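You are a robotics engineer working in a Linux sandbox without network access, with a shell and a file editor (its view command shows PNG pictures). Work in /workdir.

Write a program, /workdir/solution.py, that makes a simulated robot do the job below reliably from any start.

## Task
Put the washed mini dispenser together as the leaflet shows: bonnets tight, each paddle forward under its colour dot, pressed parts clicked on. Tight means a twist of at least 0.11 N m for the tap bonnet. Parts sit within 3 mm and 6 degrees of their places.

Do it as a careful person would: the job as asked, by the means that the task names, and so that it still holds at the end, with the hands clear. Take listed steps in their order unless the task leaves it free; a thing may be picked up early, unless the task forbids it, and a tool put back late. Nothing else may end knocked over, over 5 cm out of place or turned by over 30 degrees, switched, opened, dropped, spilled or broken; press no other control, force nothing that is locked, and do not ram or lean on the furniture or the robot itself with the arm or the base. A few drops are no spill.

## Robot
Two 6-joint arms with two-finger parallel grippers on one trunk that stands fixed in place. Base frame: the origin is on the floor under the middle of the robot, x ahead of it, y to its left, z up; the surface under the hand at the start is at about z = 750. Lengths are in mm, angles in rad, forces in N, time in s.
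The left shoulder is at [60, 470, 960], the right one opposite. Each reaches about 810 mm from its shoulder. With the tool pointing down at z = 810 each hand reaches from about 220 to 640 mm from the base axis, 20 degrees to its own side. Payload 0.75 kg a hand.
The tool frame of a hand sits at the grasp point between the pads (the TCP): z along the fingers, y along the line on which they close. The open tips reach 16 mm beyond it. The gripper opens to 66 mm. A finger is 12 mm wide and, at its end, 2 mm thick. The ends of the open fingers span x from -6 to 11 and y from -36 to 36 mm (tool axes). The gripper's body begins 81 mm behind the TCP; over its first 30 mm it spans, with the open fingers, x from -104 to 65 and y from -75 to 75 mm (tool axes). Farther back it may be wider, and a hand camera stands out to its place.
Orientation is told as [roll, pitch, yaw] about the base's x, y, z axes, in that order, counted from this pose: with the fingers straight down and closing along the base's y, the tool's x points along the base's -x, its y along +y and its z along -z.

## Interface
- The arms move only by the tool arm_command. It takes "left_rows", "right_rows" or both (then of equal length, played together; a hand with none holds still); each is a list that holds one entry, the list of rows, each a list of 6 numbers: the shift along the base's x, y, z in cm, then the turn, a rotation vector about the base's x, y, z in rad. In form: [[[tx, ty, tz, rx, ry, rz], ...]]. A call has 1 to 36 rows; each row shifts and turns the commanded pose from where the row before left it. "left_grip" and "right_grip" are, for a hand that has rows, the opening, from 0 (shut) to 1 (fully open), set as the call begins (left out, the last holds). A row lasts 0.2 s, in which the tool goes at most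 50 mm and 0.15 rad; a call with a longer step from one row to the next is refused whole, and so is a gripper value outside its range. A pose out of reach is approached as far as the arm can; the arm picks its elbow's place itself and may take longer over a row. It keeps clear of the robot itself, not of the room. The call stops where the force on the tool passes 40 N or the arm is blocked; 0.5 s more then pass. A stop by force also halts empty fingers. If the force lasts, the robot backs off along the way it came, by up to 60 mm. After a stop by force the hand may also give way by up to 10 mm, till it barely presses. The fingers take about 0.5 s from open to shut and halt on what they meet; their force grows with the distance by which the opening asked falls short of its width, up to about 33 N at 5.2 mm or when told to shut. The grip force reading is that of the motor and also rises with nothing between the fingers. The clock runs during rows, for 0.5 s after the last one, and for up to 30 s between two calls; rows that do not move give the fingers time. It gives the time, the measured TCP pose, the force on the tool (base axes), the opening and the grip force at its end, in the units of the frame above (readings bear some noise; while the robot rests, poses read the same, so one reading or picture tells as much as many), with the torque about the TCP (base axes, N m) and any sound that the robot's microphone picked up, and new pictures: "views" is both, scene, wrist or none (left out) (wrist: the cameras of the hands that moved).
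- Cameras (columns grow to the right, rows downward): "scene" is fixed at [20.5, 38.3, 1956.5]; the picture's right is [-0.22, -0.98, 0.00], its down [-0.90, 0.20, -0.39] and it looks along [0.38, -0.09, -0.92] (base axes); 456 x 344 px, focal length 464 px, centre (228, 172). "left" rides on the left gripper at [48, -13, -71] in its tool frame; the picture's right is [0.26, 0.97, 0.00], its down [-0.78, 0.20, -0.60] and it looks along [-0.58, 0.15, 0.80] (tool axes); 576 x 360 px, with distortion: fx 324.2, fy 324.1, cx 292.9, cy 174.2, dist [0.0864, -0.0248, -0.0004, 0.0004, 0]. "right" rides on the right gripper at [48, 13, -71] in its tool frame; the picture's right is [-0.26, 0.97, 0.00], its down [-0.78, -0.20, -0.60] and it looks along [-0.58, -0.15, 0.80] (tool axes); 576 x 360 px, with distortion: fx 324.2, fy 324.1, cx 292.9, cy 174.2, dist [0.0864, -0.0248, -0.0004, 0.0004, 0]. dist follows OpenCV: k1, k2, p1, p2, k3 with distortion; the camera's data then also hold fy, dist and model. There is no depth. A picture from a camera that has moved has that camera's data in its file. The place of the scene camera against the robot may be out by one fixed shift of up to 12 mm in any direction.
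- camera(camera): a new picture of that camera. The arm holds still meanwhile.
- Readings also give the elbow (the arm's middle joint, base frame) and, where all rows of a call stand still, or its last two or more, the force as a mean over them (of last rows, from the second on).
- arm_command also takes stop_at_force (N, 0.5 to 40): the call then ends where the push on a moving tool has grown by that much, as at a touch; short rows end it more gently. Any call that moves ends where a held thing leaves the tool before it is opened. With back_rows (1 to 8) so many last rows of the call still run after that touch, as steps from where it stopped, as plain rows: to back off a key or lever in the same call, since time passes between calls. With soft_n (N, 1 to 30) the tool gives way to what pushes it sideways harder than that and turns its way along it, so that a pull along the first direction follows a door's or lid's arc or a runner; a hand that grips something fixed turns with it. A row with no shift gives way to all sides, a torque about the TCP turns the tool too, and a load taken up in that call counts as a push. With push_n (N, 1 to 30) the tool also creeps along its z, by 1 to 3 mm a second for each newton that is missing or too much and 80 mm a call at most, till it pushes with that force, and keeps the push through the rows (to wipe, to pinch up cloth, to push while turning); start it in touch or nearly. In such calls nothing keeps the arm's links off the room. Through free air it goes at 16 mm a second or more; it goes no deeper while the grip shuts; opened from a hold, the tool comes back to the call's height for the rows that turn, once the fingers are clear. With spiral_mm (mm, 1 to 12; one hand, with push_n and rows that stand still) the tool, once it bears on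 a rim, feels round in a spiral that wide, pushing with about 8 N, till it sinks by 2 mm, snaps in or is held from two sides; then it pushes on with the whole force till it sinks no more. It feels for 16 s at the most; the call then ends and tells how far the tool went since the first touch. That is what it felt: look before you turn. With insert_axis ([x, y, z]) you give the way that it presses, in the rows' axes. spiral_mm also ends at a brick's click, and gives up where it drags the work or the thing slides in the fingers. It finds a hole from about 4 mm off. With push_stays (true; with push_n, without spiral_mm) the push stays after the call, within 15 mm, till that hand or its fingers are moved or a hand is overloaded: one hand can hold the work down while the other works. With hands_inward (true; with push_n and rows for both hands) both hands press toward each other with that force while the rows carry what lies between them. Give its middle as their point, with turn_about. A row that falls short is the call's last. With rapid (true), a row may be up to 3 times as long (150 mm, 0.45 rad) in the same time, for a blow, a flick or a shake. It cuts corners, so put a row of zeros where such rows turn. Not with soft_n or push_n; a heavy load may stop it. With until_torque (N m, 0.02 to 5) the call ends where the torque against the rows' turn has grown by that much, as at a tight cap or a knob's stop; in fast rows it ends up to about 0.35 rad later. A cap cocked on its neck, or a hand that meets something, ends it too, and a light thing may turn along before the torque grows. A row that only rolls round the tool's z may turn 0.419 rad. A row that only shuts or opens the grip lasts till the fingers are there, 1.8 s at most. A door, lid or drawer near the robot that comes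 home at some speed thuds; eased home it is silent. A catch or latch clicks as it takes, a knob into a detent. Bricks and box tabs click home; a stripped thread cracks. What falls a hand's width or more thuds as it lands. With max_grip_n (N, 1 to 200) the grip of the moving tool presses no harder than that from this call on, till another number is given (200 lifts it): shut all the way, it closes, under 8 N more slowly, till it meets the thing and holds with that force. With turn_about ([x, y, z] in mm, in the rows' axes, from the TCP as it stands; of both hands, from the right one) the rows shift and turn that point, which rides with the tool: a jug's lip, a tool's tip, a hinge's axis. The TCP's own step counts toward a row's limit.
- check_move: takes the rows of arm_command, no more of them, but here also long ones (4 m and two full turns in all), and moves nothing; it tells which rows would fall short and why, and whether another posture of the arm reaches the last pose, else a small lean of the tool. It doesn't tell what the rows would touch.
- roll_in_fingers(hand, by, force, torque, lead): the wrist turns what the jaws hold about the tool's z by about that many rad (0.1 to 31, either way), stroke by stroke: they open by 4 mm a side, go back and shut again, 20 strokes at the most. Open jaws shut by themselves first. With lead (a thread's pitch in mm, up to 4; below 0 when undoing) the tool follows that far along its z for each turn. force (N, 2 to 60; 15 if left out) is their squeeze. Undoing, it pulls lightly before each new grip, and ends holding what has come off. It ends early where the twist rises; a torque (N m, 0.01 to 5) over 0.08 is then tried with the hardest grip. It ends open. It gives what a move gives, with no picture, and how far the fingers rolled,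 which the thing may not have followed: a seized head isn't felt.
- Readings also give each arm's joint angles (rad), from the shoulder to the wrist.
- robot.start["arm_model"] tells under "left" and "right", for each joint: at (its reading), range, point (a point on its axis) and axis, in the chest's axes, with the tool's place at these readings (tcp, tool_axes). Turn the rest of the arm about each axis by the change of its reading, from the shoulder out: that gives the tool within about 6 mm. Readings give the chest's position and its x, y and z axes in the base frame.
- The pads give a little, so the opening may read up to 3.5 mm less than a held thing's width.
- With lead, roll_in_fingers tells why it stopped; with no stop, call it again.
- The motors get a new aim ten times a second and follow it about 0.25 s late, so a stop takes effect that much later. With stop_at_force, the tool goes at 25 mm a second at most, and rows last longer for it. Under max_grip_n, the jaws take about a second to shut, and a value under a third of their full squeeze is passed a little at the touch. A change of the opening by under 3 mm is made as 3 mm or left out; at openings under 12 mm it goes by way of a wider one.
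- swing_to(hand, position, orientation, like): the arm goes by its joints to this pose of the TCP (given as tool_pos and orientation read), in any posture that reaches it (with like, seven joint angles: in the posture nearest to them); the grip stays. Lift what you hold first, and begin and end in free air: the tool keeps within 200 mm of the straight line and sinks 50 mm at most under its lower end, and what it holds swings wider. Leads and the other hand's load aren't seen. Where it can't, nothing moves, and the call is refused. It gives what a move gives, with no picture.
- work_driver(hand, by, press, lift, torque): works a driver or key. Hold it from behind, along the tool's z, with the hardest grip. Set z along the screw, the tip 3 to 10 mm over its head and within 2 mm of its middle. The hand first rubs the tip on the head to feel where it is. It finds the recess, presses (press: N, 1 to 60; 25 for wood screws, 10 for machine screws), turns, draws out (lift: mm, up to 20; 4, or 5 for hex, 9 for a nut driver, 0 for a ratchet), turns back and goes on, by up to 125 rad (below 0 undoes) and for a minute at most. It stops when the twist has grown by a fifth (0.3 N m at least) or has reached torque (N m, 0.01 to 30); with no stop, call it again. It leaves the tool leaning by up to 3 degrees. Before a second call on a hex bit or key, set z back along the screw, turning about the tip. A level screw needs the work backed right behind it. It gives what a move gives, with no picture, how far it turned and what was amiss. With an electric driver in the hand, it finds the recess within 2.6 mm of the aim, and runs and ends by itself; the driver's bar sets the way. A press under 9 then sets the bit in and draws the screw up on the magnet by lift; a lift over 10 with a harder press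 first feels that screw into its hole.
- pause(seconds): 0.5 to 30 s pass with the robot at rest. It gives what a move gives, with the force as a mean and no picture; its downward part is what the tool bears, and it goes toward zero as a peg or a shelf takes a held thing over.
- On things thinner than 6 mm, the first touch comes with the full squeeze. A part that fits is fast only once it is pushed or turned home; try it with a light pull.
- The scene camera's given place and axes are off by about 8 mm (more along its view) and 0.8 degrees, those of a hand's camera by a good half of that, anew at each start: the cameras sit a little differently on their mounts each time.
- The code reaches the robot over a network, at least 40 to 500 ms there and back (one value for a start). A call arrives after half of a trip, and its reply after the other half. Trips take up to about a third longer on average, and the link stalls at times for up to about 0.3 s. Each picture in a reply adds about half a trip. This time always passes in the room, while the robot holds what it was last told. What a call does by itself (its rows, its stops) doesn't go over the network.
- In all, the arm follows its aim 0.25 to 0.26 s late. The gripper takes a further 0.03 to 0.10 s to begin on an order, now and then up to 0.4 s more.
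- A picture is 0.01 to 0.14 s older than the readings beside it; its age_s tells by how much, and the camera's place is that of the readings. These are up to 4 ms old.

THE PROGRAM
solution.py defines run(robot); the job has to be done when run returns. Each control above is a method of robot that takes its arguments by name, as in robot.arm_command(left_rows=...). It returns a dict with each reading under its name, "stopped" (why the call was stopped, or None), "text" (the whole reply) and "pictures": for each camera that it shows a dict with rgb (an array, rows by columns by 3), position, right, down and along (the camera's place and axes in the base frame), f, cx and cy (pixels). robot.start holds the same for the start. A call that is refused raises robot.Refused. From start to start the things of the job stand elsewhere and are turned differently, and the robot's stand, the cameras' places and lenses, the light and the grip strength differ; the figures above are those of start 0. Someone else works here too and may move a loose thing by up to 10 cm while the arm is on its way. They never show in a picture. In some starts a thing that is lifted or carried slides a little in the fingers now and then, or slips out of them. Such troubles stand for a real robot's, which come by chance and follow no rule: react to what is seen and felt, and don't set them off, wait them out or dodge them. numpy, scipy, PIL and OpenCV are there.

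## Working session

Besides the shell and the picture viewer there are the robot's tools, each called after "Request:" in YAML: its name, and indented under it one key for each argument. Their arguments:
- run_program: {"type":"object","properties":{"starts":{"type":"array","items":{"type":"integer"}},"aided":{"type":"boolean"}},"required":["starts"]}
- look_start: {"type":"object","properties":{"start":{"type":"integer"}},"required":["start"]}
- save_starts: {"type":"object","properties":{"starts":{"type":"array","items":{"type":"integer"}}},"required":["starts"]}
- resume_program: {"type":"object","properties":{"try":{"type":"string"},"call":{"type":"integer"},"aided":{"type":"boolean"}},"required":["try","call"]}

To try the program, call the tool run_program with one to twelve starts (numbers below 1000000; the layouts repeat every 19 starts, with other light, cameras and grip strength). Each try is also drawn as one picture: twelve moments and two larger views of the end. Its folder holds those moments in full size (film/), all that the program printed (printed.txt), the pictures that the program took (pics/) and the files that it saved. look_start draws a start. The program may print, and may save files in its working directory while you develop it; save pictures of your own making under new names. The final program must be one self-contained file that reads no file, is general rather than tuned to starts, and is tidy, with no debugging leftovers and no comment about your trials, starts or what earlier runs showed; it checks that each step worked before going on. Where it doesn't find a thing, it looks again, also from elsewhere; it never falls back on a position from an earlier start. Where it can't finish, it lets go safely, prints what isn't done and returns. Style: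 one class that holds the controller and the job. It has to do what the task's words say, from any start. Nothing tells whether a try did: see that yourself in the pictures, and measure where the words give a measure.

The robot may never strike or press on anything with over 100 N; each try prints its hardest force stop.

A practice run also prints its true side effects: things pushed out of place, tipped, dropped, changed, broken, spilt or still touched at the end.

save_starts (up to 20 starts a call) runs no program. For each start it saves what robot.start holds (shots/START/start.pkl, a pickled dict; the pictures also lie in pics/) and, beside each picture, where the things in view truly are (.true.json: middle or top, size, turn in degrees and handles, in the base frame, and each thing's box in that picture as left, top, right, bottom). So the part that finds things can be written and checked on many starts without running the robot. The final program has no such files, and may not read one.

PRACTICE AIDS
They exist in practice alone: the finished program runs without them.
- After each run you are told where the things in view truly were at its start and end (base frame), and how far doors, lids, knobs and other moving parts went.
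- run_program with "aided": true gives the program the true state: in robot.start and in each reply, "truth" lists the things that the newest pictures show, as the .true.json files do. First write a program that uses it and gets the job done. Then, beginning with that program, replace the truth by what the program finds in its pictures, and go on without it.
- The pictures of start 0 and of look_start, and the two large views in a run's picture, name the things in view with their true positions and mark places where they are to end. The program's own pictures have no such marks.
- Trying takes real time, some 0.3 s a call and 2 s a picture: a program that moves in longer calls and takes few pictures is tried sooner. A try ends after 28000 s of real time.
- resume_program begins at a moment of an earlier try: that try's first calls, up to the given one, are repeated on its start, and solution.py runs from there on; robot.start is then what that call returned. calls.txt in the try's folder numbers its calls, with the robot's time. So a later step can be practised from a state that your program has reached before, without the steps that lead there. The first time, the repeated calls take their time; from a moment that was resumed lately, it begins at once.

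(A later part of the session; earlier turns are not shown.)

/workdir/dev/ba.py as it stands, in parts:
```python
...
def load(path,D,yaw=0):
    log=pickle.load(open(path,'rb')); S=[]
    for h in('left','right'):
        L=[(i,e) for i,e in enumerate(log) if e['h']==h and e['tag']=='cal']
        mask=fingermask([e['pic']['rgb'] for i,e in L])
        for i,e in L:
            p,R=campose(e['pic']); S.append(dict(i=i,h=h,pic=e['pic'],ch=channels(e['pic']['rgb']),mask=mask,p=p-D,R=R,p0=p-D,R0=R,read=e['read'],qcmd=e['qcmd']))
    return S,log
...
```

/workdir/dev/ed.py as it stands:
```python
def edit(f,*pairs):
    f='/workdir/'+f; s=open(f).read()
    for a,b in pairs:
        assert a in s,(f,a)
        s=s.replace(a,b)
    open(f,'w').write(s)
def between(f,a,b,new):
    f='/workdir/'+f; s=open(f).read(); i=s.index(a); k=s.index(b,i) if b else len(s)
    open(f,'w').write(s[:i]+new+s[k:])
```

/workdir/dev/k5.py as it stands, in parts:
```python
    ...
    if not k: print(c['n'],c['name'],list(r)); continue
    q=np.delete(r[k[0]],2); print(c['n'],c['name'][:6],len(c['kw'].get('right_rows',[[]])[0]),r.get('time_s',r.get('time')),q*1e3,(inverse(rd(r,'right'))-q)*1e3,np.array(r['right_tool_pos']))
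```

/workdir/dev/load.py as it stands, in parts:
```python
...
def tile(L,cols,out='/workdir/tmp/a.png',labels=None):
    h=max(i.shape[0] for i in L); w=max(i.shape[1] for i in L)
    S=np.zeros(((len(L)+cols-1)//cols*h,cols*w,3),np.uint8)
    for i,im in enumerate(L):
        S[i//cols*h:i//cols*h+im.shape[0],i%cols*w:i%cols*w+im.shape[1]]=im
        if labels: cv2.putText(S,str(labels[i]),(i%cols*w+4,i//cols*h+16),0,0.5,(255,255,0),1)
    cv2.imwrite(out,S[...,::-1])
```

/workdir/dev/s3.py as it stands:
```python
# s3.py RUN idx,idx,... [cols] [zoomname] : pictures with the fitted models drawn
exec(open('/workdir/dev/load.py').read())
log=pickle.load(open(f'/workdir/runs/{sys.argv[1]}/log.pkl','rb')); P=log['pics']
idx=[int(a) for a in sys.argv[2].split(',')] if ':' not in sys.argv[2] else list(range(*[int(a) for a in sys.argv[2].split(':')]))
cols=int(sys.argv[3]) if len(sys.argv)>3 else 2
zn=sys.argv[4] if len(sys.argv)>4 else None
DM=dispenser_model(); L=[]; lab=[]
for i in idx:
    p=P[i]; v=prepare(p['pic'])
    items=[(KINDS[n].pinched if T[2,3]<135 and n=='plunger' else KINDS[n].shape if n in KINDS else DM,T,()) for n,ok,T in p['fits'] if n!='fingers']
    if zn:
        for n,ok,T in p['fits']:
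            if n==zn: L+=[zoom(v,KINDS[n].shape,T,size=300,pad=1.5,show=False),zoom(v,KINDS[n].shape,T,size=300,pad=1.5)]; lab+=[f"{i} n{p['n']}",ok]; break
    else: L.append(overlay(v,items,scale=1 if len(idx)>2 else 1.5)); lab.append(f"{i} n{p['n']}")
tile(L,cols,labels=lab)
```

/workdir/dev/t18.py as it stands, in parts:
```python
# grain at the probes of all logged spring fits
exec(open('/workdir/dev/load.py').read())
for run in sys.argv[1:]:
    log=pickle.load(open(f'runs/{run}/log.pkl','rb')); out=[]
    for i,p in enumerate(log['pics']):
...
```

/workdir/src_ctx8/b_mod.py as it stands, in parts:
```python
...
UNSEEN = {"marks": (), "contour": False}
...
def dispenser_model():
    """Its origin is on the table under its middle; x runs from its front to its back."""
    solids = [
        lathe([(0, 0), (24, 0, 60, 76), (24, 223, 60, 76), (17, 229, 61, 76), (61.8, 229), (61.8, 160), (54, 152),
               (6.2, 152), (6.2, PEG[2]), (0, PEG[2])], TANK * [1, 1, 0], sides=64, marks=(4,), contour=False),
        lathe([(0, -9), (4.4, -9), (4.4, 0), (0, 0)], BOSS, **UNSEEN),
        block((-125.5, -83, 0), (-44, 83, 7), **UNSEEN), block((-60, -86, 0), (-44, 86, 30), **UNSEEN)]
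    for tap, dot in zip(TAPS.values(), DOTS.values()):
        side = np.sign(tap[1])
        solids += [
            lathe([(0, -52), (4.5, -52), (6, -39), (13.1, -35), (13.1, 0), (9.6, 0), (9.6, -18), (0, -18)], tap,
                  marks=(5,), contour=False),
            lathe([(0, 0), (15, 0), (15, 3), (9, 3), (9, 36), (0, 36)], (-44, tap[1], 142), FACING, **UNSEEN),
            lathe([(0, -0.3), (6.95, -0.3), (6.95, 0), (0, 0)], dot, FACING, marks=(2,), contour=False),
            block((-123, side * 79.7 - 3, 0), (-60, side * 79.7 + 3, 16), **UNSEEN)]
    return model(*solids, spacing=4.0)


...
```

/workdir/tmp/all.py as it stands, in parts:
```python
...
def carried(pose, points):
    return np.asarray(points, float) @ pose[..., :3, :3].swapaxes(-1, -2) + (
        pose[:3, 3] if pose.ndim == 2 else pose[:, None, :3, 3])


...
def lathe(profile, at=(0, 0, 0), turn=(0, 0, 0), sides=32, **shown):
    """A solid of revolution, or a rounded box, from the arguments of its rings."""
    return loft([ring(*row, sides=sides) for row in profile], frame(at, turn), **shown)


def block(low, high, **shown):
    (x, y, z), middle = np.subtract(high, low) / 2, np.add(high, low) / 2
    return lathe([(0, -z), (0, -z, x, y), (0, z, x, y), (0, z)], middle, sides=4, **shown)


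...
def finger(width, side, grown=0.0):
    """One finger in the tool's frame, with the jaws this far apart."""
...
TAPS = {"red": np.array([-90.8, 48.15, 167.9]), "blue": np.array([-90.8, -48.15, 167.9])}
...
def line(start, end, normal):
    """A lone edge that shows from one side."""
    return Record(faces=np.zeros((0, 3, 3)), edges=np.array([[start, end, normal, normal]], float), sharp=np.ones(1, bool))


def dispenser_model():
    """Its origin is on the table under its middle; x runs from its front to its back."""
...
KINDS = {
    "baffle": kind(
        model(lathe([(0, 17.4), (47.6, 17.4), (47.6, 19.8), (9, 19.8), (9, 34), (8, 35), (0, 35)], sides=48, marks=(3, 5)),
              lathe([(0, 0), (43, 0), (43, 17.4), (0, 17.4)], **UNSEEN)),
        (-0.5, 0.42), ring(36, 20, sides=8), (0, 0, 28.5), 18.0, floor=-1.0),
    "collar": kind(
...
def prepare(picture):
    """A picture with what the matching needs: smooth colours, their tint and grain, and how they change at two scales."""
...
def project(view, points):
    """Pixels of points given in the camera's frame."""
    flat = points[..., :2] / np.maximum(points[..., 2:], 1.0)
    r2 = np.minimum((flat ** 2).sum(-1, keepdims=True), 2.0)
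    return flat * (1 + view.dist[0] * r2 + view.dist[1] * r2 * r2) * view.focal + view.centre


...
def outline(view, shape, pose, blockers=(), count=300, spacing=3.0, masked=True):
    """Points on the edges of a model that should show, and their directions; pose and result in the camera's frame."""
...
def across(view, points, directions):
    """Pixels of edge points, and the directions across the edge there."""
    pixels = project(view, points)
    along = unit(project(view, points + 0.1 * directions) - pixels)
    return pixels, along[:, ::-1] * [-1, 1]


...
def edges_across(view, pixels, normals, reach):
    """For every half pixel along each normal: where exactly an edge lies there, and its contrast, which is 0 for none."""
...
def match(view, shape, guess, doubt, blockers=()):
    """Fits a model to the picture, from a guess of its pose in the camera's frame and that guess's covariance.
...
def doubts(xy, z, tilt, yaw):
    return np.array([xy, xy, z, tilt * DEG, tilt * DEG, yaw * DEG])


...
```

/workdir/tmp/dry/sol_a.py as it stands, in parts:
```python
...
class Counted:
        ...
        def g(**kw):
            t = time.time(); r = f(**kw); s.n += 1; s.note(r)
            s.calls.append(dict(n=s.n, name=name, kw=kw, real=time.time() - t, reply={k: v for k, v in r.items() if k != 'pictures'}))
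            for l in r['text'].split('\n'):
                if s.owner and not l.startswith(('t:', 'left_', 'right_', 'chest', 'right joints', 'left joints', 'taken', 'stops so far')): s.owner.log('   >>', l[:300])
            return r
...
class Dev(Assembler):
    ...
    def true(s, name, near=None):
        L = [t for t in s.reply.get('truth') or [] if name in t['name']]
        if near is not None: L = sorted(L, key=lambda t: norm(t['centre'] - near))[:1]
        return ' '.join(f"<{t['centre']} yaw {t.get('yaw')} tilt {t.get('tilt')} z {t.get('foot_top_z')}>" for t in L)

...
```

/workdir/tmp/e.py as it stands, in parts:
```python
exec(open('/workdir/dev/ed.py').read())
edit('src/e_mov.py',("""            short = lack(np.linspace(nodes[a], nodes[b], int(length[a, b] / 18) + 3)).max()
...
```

View /workdir/tmp/a.png

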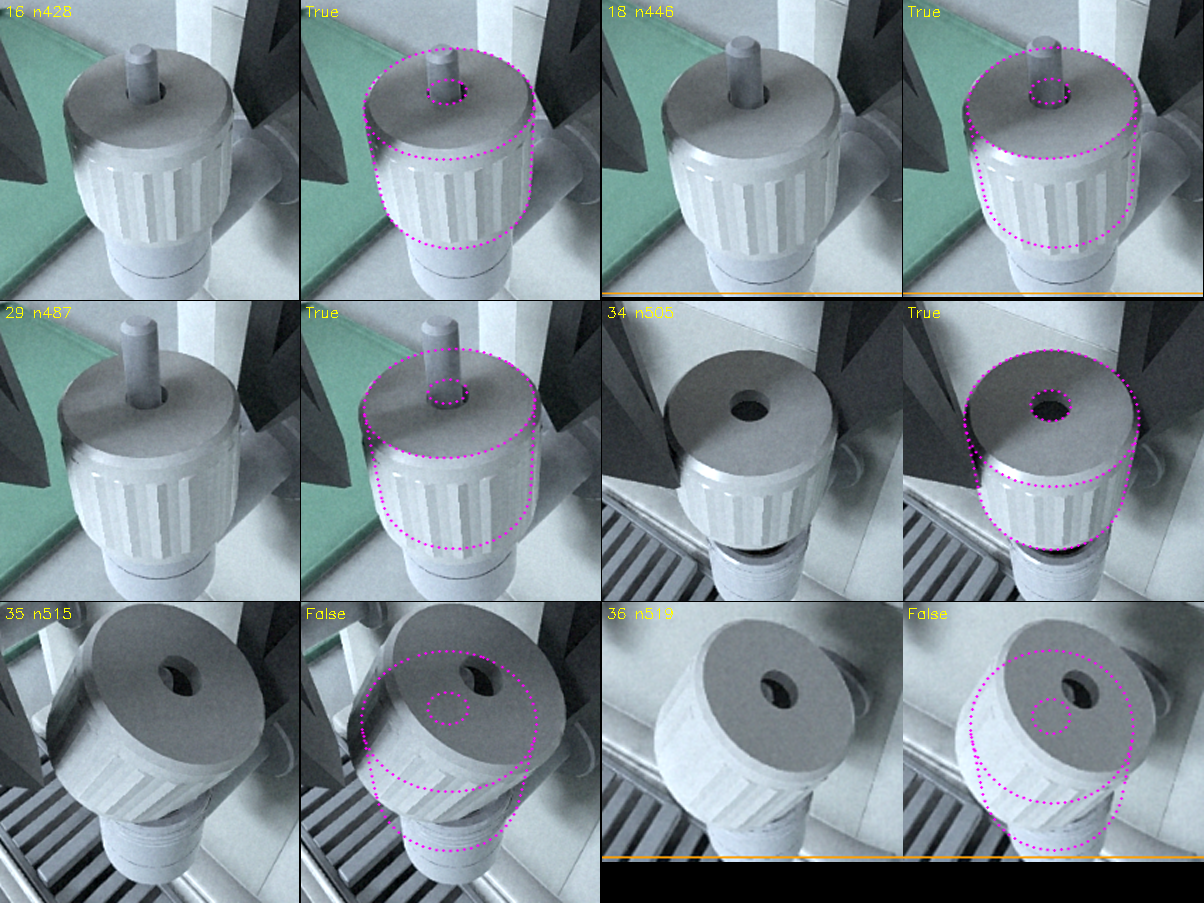

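```bash
cd /workdir; cat > dev/tt.py <<'E'
# tt.py RUN name[,name] : changes of the truth
import pickle,sys,numpy as np
log=pickle.load(open(f'/workdir/runs/{sys.argv[1]}/log.pkl','rb')); last={}
a,b=(int(x) for x in sys.argv[3].split(':')) if len(sys.argv)>3 else (0,9999)
for c in log['calls']:
    for name in sys.argv[2].split(','):
        k=[(t['centre'],t['yaw'],t['tilt'],t['foot_top_z']) for t in c['reply'].get('truth') or [] if name in t['name']]
        if k and last.get(name)!=k:
            if a<=c['n']<=b: print(c['n'],name,str(k).replace('.0',''),'tool',np.round(c['reply']['right_tool_pos']),c['reply']['right_gripper_width'])
            last[name]=k
E
python3 dev/tt.py 029_start3 grille 300:352; python3 dev/tt.py 030_start3 plunger 500:520;  python3 dev/s3.py 029_start3 6,7,10,12 2
```

```text
300 grille [([376, 6, 795], -95, 1, [787, 803])] tool [363.   6. 813.] 6.8
301 grille [([376, 5, 795], -95, 1, [787, 803])] tool [363.   6. 812.] 6.8
302 grille [([377, 6, 796], -95, 1, [788, 803])] tool [363.   6. 813.] 6.8
303 grille [([375, 4, 791], -95, 0, [784, 799])] tool [362.   4. 808.] 6.8
304 grille [([376, 4, 791], -95, 1, [784, 799])] tool [363.   5. 809.] 6.8
305 grille [([377, 5, 783], -94, 1, [776, 791])] tool [363.   5. 801.] 6.8
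306 grille [([377, 4, 784], -95, 1, [776, 792])] tool [363.   5. 801.] 6.8
307 grille [([377, 4, 783], -95, 0, [776, 790])] tool [363.   5. 802.] 21.9
507 plunger [([370, -48, 924], -77, 0, [898, 950])] tool [375. -47. 954.] 31.3
508 plunger [([370, -48, 922], -78, 0, [896, 948])] tool [375. -47. 950.] 31.3
509 plunger [([371, -47, 922], -78, 0, [895, 948])] tool [376. -46. 949.] 31.3
510 plunger [([371, -47, 921], -78, 1, [895, 947])] tool [376. -46. 949.] 31.3
511 plunger [([371, -47, 921], -77, 1, [895, 947])] tool [376. -46. 949.] 31.3
513 plunger [([371, -46, 922], -112, 7, [895, 949])] tool [377. -50. 950.] 31.3
514 plunger [([370, -49, 926], -112, 0, [900, 952])] tool [374. -46. 943.] 43.2
```

View /workdir/tmp/a.png

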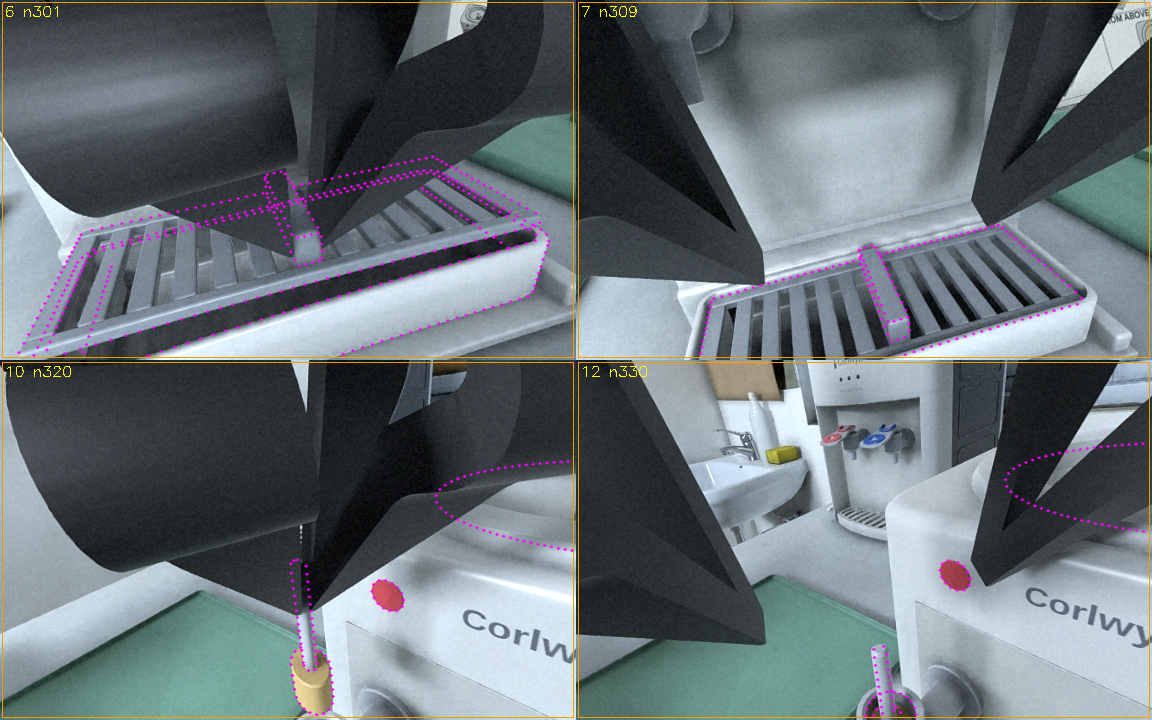

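```bash
cd /workdir; grep "dispenser" runs/030_start3/dev.txt | sed -n '/pic 1[4-9]\|pic [23][0-9]/p' | cut -c1-150 | sed 's/  */ /g'; python3 dev/s3.py 030_start3 14,18,33,34 2
```

```text
[415 276s] pic 14 right dispenser NO None
[415 276s] pic 14 right dispenser NO None
[415 276s] pic 14 right dispenser NO None
[418 289s] pic 15 right dispenser NO None
[418 289s] pic 15 right dispenser NO None
[418 289s] pic 15 right dispenser NO None
[428 345s] pic 16 right dispenser NO None
[428 345s] pic 16 right dispenser NO None
[428 345s] pic 16 right dispenser NO None
[437 480s] pic 17 right dispenser NO None
[437 480s] pic 17 right dispenser NO None
[437 480s] pic 17 right dispenser NO None
[446 607s] pic 18 right dispenser NO None
[446 607s] pic 18 right dispenser NO None
[446 607s] pic 18 right dispenser NO None
[451 663s] pic 19 right dispenser NO None
[451 663s] pic 19 right dispenser NO None
[451 663s] pic 19 right dispenser NO None
[456 715s] pic 20 right dispenser NO None
[456 715s] pic 20 right dispenser NO None
[456 715s] pic 20 right dispenser NO None
[463 804s] pic 21 right dispenser NO None
[463 804s] pic 21 right dispenser NO None
[463 804s] pic 21 right dispenser NO None
[466 832s] pic 22 right dispenser NO None
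[466 832s] pic 22 right dispenser NO None
[466 832s] pic 22 right dispenser NO None
[469 857s] pic 23 right dispenser NO None
[469 857s] pic 23 right dispenser NO None
[469 857s] pic 23 right dispenser NO None
[472 891s] pic 24 right dispenser NO None
[472 891s] pic 24 right dispenser NO None
[472 891s] pic 24 right dispenser NO None
[475 924s] pic 25 right dispenser NO None
[475 924s] pic 25 right dispenser NO None
[475 924s] pic 25 right dispenser NO None
[478 955s] pic 26 right dispenser NO None
[478 955s] pic 26 right dispenser NO None
[478 955s] pic 26 right dispenser NO None
[481 982s] pic 27 right dispenser NO None
[481 982s] pic 27 right dispenser NO None
[481 982s] pic 27 right dispenser NO None
[484 1011s] pic 28 right dispenser NO None
[484 1011s] pic 28 right dispenser NO None
[484 1011s] pic 28 right dispenser NO None
[487 1033s] pic 29 right dispenser NO None
[487 1033s] pic 29 right dispenser NO None
[487 1033s] pic 29 right dispenser NO None
[490 1062s] pic 30 right dispenser NO None
[490 1062s] pic 30 right dispenser NO None
[490 1062s] pic 30 right dispenser NO None
[502 1109s] pic 33 right dispenser OK share 0.73 n 41 surprise 2.4 step [-0.14 -1.44 -0.81 0.05 -0.02 0.02]
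[502 1109s] pic 33 right dispenser OK share 0.78 n 37 surprise 2.9 step [-2.03 -2.7 -2.95 0.04 0.24 -0.25]
[502 1109s] pic 33 right dispenser OK share 0.76 n 37 surprise 0.9 step [-1.98 -2.6 -2.98 0.03 0.25 -0.25]
[505 1120s] pic 34 right dispenser NO None
[505 1120s] pic 34 right dispenser NO None
[505 1120s] pic 34 right dispenser NO None
[515 1204s] pic 35 right dispenser NO share 0.60 n 20 surprise 2.4 step [ 0.9 -1.22 0.04 0.08 0.09 -0.13]
[515 1204s] pic 35 right dispenser OK share 1.00 n 20 surprise 2.0 step [ 0.85 -1.68 -1.19 0.05 0.44 -0.47]
```

View /workdir/tmp/a.png

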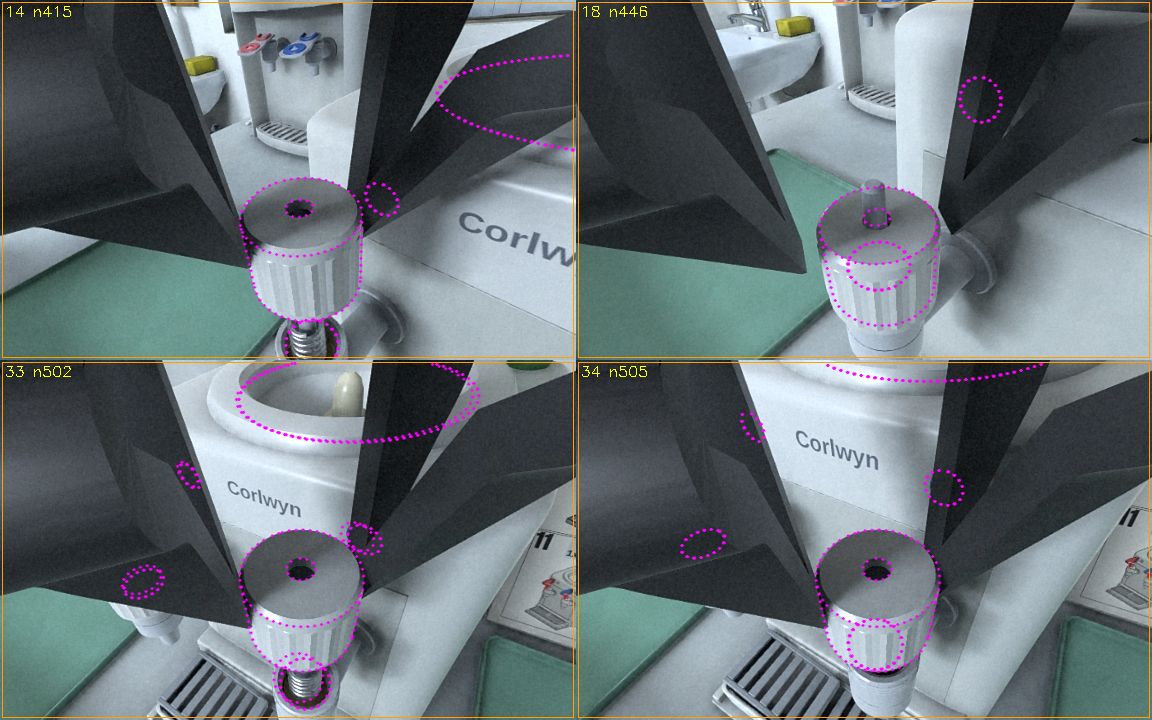

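```bash
cd /workdir; cat > dev/t19.py <<'E'
# rectified front face from logged pictures
exec(open('/workdir/dev/load.py').read())
L=[];lab=[]
for a in sys.argv[1:]:
    run,i=a.split(':'); p=pickle.load(open(f'runs/{run}/log.pkl','rb'))['pics'][int(i)]; v=prepare(p['pic'])
    T=[f[2] for f in p['fits'] if f[0]=='dispenser' and f[1]][-1]
    zz,yy=np.mgrid[235:0:-0.5,105:-105:-0.5]
    u=project(v,carried(T,np.stack([np.full(yy.shape,-44.5),yy,zz],-1).reshape(-1,3))).reshape(*yy.shape,2).astype(np.float32)
    im=cv2.remap(v.rgb,u,None,cv2.INTER_CUBIC); im=(255*np.clip(im/np.percentile(im,99.7),0,1)).astype(np.uint8)
    for y in range(-100,101,20): cv2.putText(im,str(y),(int((105-y)*2)-10,465),0,0.3,(255,0,0),1)
    for z in range(20,235,20): cv2.putText(im,str(z),(0,int((235-z)*2)+3),0,0.3,(255,0,0),1)
    L.append(im); lab.append(a)
tile(L,3,labels=lab)
E
grep "dispenser OK" runs/021_start[036]/dev.txt | awk '{print $1,$4,$5,$9,$11}' | grep " [1-6] " | head -20; python3 dev/t19.py 021_start0:4 021_start0:5 021_start3:4 021_start3:5 021_start6:4 021_start6:5
```

```text
runs/021_start0/dev.txt:[3 2 right 0.97 119
runs/021_start0/dev.txt:[5 3 right 0.99 192
runs/021_start0/dev.txt:[7 4 right 1.00 183
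runs/021_start0/dev.txt:[9 5 right 1.00 172
runs/021_start0/dev.txt:[11 6 right 1.00 187
runs/021_start3/dev.txt:[3 2 right 0.98 121
runs/021_start3/dev.txt:[5 3 right 1.00 209
runs/021_start3/dev.txt:[7 4 right 0.99 189
runs/021_start3/dev.txt:[9 5 right 0.99 162
runs/021_start3/dev.txt:[11 6 right 0.99 176
runs/021_start6/dev.txt:[3 2 right 1.00 118
runs/021_start6/dev.txt:[5 3 right 1.00 175
runs/021_start6/dev.txt:[7 4 right 1.00 179
runs/021_start6/dev.txt:[9 5 right 1.00 134
runs/021_start6/dev.txt:[11 6 right 1.00 173
```

View /workdir/tmp/a.png

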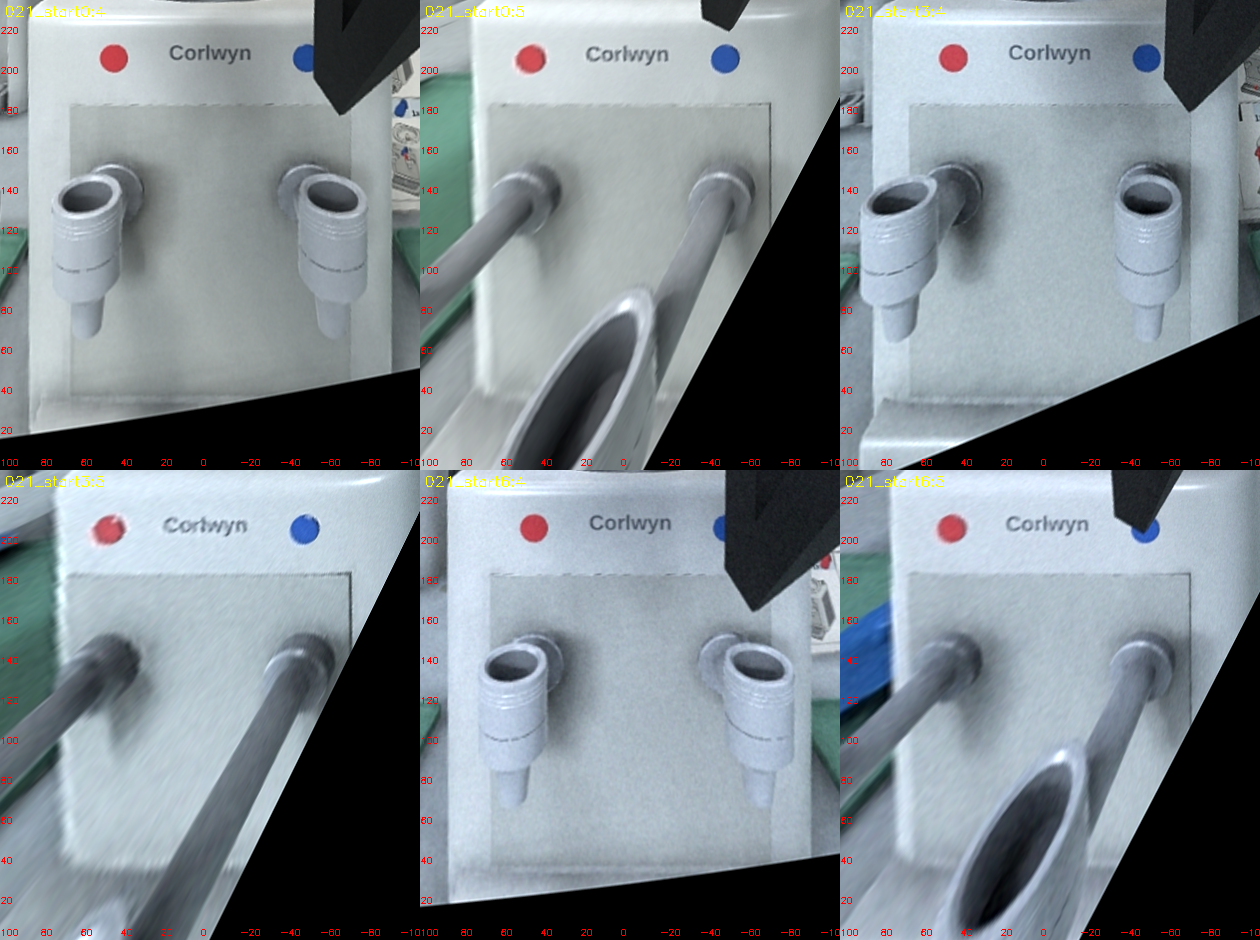

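```bash
cd /workdir; cat > dev/t20.py <<'E'
# how well candidate edges of the dispenser show
exec(open('/workdir/dev/load.py').read())
DM=dispenser_model(); V=[]
for run in ('021_start0','021_start3','021_start6','029_start3','027_start3'):
    for p in pickle.load(open(f'runs/{run}/log.pkl','rb'))['pics']:
        T=[f[2] for f in p['fits'] if f[0]=='dispenser' and f[1]]
        if not T: continue
        v=prepare(p['pic']); into=inv(p['cam'])@p['tool']
        for side in (1,-1):
            c=carried(into,finger(p['width'],side,0.8).faces).reshape(-1,3); cv2.fillConvexPoly(v.free,cv2.convexHull(project(v,c[c[:,2]>3]).astype(np.int32)),0)
        bl=[carried(T[-1],DM.faces)]+[carried(f[2],KINDS[f[0]].shape.faces) for f in p['fits'] if f[0] in KINDS and f[1]]
        V.append((v,T[-1],bl))
def rate(name,sh,par=None):
    sh_,n=[],0
    for v,T,bl in V:
        P,D=outline(v,sh,T,bl)
        if len(P)<8: continue
        px,nm=across(v,P,D); g,c=edges_across(v,px,nm,2.0); k=(np.log(c+1e-30)-(g/1.4)**2).argmax(1); e=np.arange(len(P))
        sh_.append(np.mean((np.abs(g[e,k])<0.7)&(c[e,k]>0.02)))
    return f"{np.mean(sh_):.2f}" if par is not None else f"{name} n {len(sh_)} mean {np.mean(sh_):.2f} quartiles {np.percentile(sh_,[10,25,50,75])}"
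def taps(prof,**k):
    s=[lathe(prof,t,**k) for t in TAPS.values()]
    return Record(**{key:np.concatenate([vars(x)[key] for x in s]) for key in vars(s[0])})
def lines(*L):
    s=[line(*l,(-1,0,0)) for l in L]; return Record(**{key:np.concatenate([vars(x)[key] for x in s]) for key in vars(s[0])})
print(len(V))
print('top',[(z,rate('',lines(((-44.6,-68,z),(-44.6,68,z))),1)) for z in np.arange(182,185,.4).round(1).tolist()])
print('sides',[(y,rate('',lines(((-44.6,-y,100),(-44.6,-y,182)),((-44.6,y,100),(-44.6,y,182))),1)) for y in np.arange(69.2,71.5,.3).round(1).tolist()])
print('contour',[(r,rate('',taps([(r,-32),(r,-10)],marks=()),1)) for r in np.arange(12.2,14,.2).round(1).tolist()])
print('seam',[(z,rate('',taps([(13.1,z-5),(13.1,z),(13.1,z+5)],marks=(1,),contour=False),1)) for z in np.arange(-26,-19,.5).round(1).tolist()])
print('rim',[(r,rate('',taps([(r,-3),(r,0),(9.6,0)],marks=()),1)) for r in np.arange(12,13.6,.2).round(1).tolist()])
E
python3 dev/t20.py
```

```text
50
top [(182.0, '0.44'), (182.4, '0.46'), (182.8, '0.57'), (183.2, '0.88'), (183.6, '0.77'), (184.0, '0.57'), (184.4, '0.37'), (184.8, '0.20')]
sides [(69.2, '0.32'), (69.5, '0.35'), (69.8, '0.41'), (70.1, '0.63'), (70.4, '0.84'), (70.7, '0.73'), (71.0, '0.51'), (71.3, '0.32')]
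contour [(12.2, 'nan'), (12.4, 'nan'), (12.6, 'nan'), (12.8, 'nan'), (13.0, '0.76'), (13.2, '0.80'), (13.4, '0.59'), (13.6, '0.38'), (13.8, '0.19'), (14.0, '0.08')]
seam [(-26.0, '0.24'), (-25.5, '0.24'), (-25.0, '0.23'), (-24.5, '0.23'), (-24.0, '0.22'), (-23.5, '0.22'), (-23.0, '0.22'), (-22.5, '0.22'), (-22.0, '0.20'), (-21.5, '0.22'), (-21.0, '0.27'), (-20.5, '0.37'), (-20.0, '0.58'), (-19.5, '0.73')]
rim [(12.0, '0.26'), (12.2, '0.24'), (12.4, '0.23'), (12.6, '0.26'), (12.8, '0.34'), (13.0, '0.51'), (13.2, '0.64'), (13.4, '0.69')]
numpy/_core/fromnumeric.py:3860: RuntimeWarning: Mean of empty slice.
  return _methods._mean(a, axis=axis, dtype=dtype,
numpy/_core/_methods.py:144: RuntimeWarning: invalid value encountered in scalar divide
  ret = ret.dtype.type(ret / rcount)
```

```bash
cd /workdir; python3 - <<'E'
exec(open('/workdir/dev/ed.py').read())
edit('src/b_mod.py',
('''        block((-125.5, -83, 0), (-44, 83, 7), **UNSEEN), block((-60, -86, 0), (-44, 86, 30), **UNSEEN)]
''','''        block((-125.5, -83, 0), (-44, 83, 7), **UNSEEN), block((-60, -86, 0), (-44, 86, 30), **UNSEEN),
        line((-44.6, -69, 183.3), (-44.6, 69, 183.3), (-1, 0, 0))]
'''),
('''            lathe([(0, 0), (15, 0), (15, 3), (9, 3), (9, 36), (0, 36)]''','''            lathe([(13.12, -32), (13.12, -19.2), (13.12, -1)], tap, marks=(1,)),
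            line((-44.6, side * 70.45, 120), (-44.6, side * 70.45, 182), (-1, 0, 0)),
            lathe([(0, 0), (15, 0), (15, 3), (9, 3), (9, 36), (0, 36)]'''))
E
cat > dev/t21.py <<'E'
# rematch the dispenser in logged pictures
exec(open('/workdir/dev/load.py').read())
DM=dispenser_model()
for run in sys.argv[1:]:
    out=[]
    for i,p in enumerate(pickle.load(open(f'runs/{run}/log.pkl','rb'))['pics']):
        T=[f for f in p['fits'] if f[0]=='dispenser']
        if not T: continue
        T=([f for f in T if f[1]] or T)[0]
        v=prepare(p['pic']); into=inv(p['cam'])@p['tool']
        for side in (1,-1):
            c=carried(into,finger(p['width'],side,0.8).faces).reshape(-1,3); cv2.fillConvexPoly(v.free,cv2.convexHull(project(v,c[c[:,2]>3]).astype(np.int32)),0)
        names=['dispenser','surroundings']+sorted([*KINDS,"plunger","spring","bonnet"],key=[*KINDS].index)
        bl=[carried(inv(p['cam'])@W,KINDS[names[k]].shape.faces) for k,W in p['things'].items() if k>1]
        ax=np.kron(np.eye(2),T[2][:3,:3]); f=match(v,DM,T[2],ax@np.diag(doubts(2,.5,.15,.5)**2)@ax.T,bl)
        out.append(f"{i}{'+' if T[1] else '-'} "+(f"{f.share:.2f} n{f.count} {(ax.T@f.step)[:3].round(1)}" if f else 'None'))
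    print(run,*out,sep=' | ')
E
python3 dev/t21.py 021_start3 021_start6 029_start3 030_start3 | sed 's/  */ /g;s/\[ /[/g'
```

```text
021_start3 | 2+ 0.99 n191 [0.1 0.1 -0. ] | 3+ 0.97 n307 [0. 0. -0.] | 4+ 0.97 n377 [-0.4 0.2 0. ] | 5+ 0.97 n311 [-0.1 0. -0. ] | 6+ 0.93 n347 [0.1 0.2 -0. ] | 10+ 0.98 n252 [0.1 0. 0. ] | 11+ 0.97 n327 [-0. -0.1 -0. ] | 12+ 0.96 n292 [0.1 0. 0. ] | 25+ 1.00 n54 [0.2 0. -0. ] | 26+ 1.00 n45 [-0. -0.1 -0. ] | 27+ 1.00 n67 [0.1 -0. -0. ] | 28+ 1.00 n72 [0.1 -0. -0. ] | 34- None | 35- None | 36- None | 37- None | 40- None | 41- None | 42- None | 43- None | 46- None | 47- None | 48- None | 49- None | 52- None | 53- None | 54- None | 55- None | 58- None | 59- None | 60- None | 61- None | 64- None | 65- None | 66- None | 67- None
021_start6 | 2+ 0.93 n231 [0.4 0.1 -0.1] | 3+ 0.99 n272 [0.3 0.2 -0.1] | 4+ 0.95 n349 [-0. -0. -0.] | 5+ 0.98 n304 [0.2 -0. 0. ] | 6+ 0.93 n332 [0.3 0.1 -0.1] | 13+ 0.94 n274 [0.1 0.1 0. ] | 14+ 0.93 n314 [0.2 -0.3 -0.1] | 15+ 0.95 n300 [-0. 0.1 0.1] | 18+ 0.87 n361 [0.1 0.4 -0.1] | 19+ 0.96 n274 [0.4 0.3 -0.3] | 20+ 0.94 n304 [0.2 0.2 -0.1] | 21+ 0.98 n282 [0.1 0.2 -0. ]
029_start3 | 5- None | 6- None | 7- None | 10+ 1.00 n56 [-0.9 0.1 0.3] | 11- 1.00 n44 [-0.3 -0.4 -0.2] | 12+ 1.00 n77 [-0.2 0.3 -0. ] | 15+ 0.96 n136 [0.1 0.1 0.1] | 16+ 0.87 n134 [0.2 0.2 -0.1] | 17+ 0.96 n271 [-0. 0.3 0. ] | 20+ 1.00 n51 [-0.6 0.1 0.2] | 21- 1.00 n50 [-0.9 0.1 -0.6] | 22+ 0.98 n91 [-0.2 0.3 0.1] | 26+ 1.00 n58 [-0.4 -0.1 0.1] | 27- 0.98 n50 [-0.5 0.7 0. ] | 28+ 0.99 n68 [-0.6 0.2 0.2] | 29+ 0.96 n72 [-0.2 -0.1 0. ] | 30+ 0.94 n114 [0.1 0.2 -0.2]
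030_start3 | 2+ 1.00 n54 [-0.7 0.1 0.2] | 3- 1.00 n52 [-0.6 0.4 0.1] | 4+ 1.00 n63 [-0.1 0. 0. ] | 5+ 0.97 n61 [-0.1 0.1 0.3] | 6+ 0.97 n91 [-0.1 0.2 -0. ] | 9+ 0.95 n139 [-0.1 0.6 0.1] | 10+ 0.93 n158 [-0.1 0.6 -0.2] | 11+ 0.94 n288 [0. 0.3 0.1] | 14- 1.00 n37 [-0.1 0.3 -0.2] | 15- 0.95 n37 [0. 0.2 0.4] | 16- 0.97 n29 [0.3 -0.2 -0.4] | 17- 0.93 n29 [-0.5 -0.5 -0.5] | 18- 0.90 n31 [-0.8 -1.5 -0.5] | 19- 1.00 n27 [-0.8 -1.7 0. ] | 20- 0.81 n26 [-0.9 -0.8 0.3] | 21- None | 22- 0.92 n26 [-1.1 -1.8 -0. ] | 23- 0.88 n26 [-1.3 -1. -0.2] | 24- None | 25- None | 26- None | 27- None | 28- None | 29- None | 30- None | 33+ 0.91 n124 [-0.9 -0.9 0.2] | 34- 0.89 n137 [-1.4 -0.7 0.6] | 35+ 0.95 n172 [-0.3 -0.3 0.4]
```

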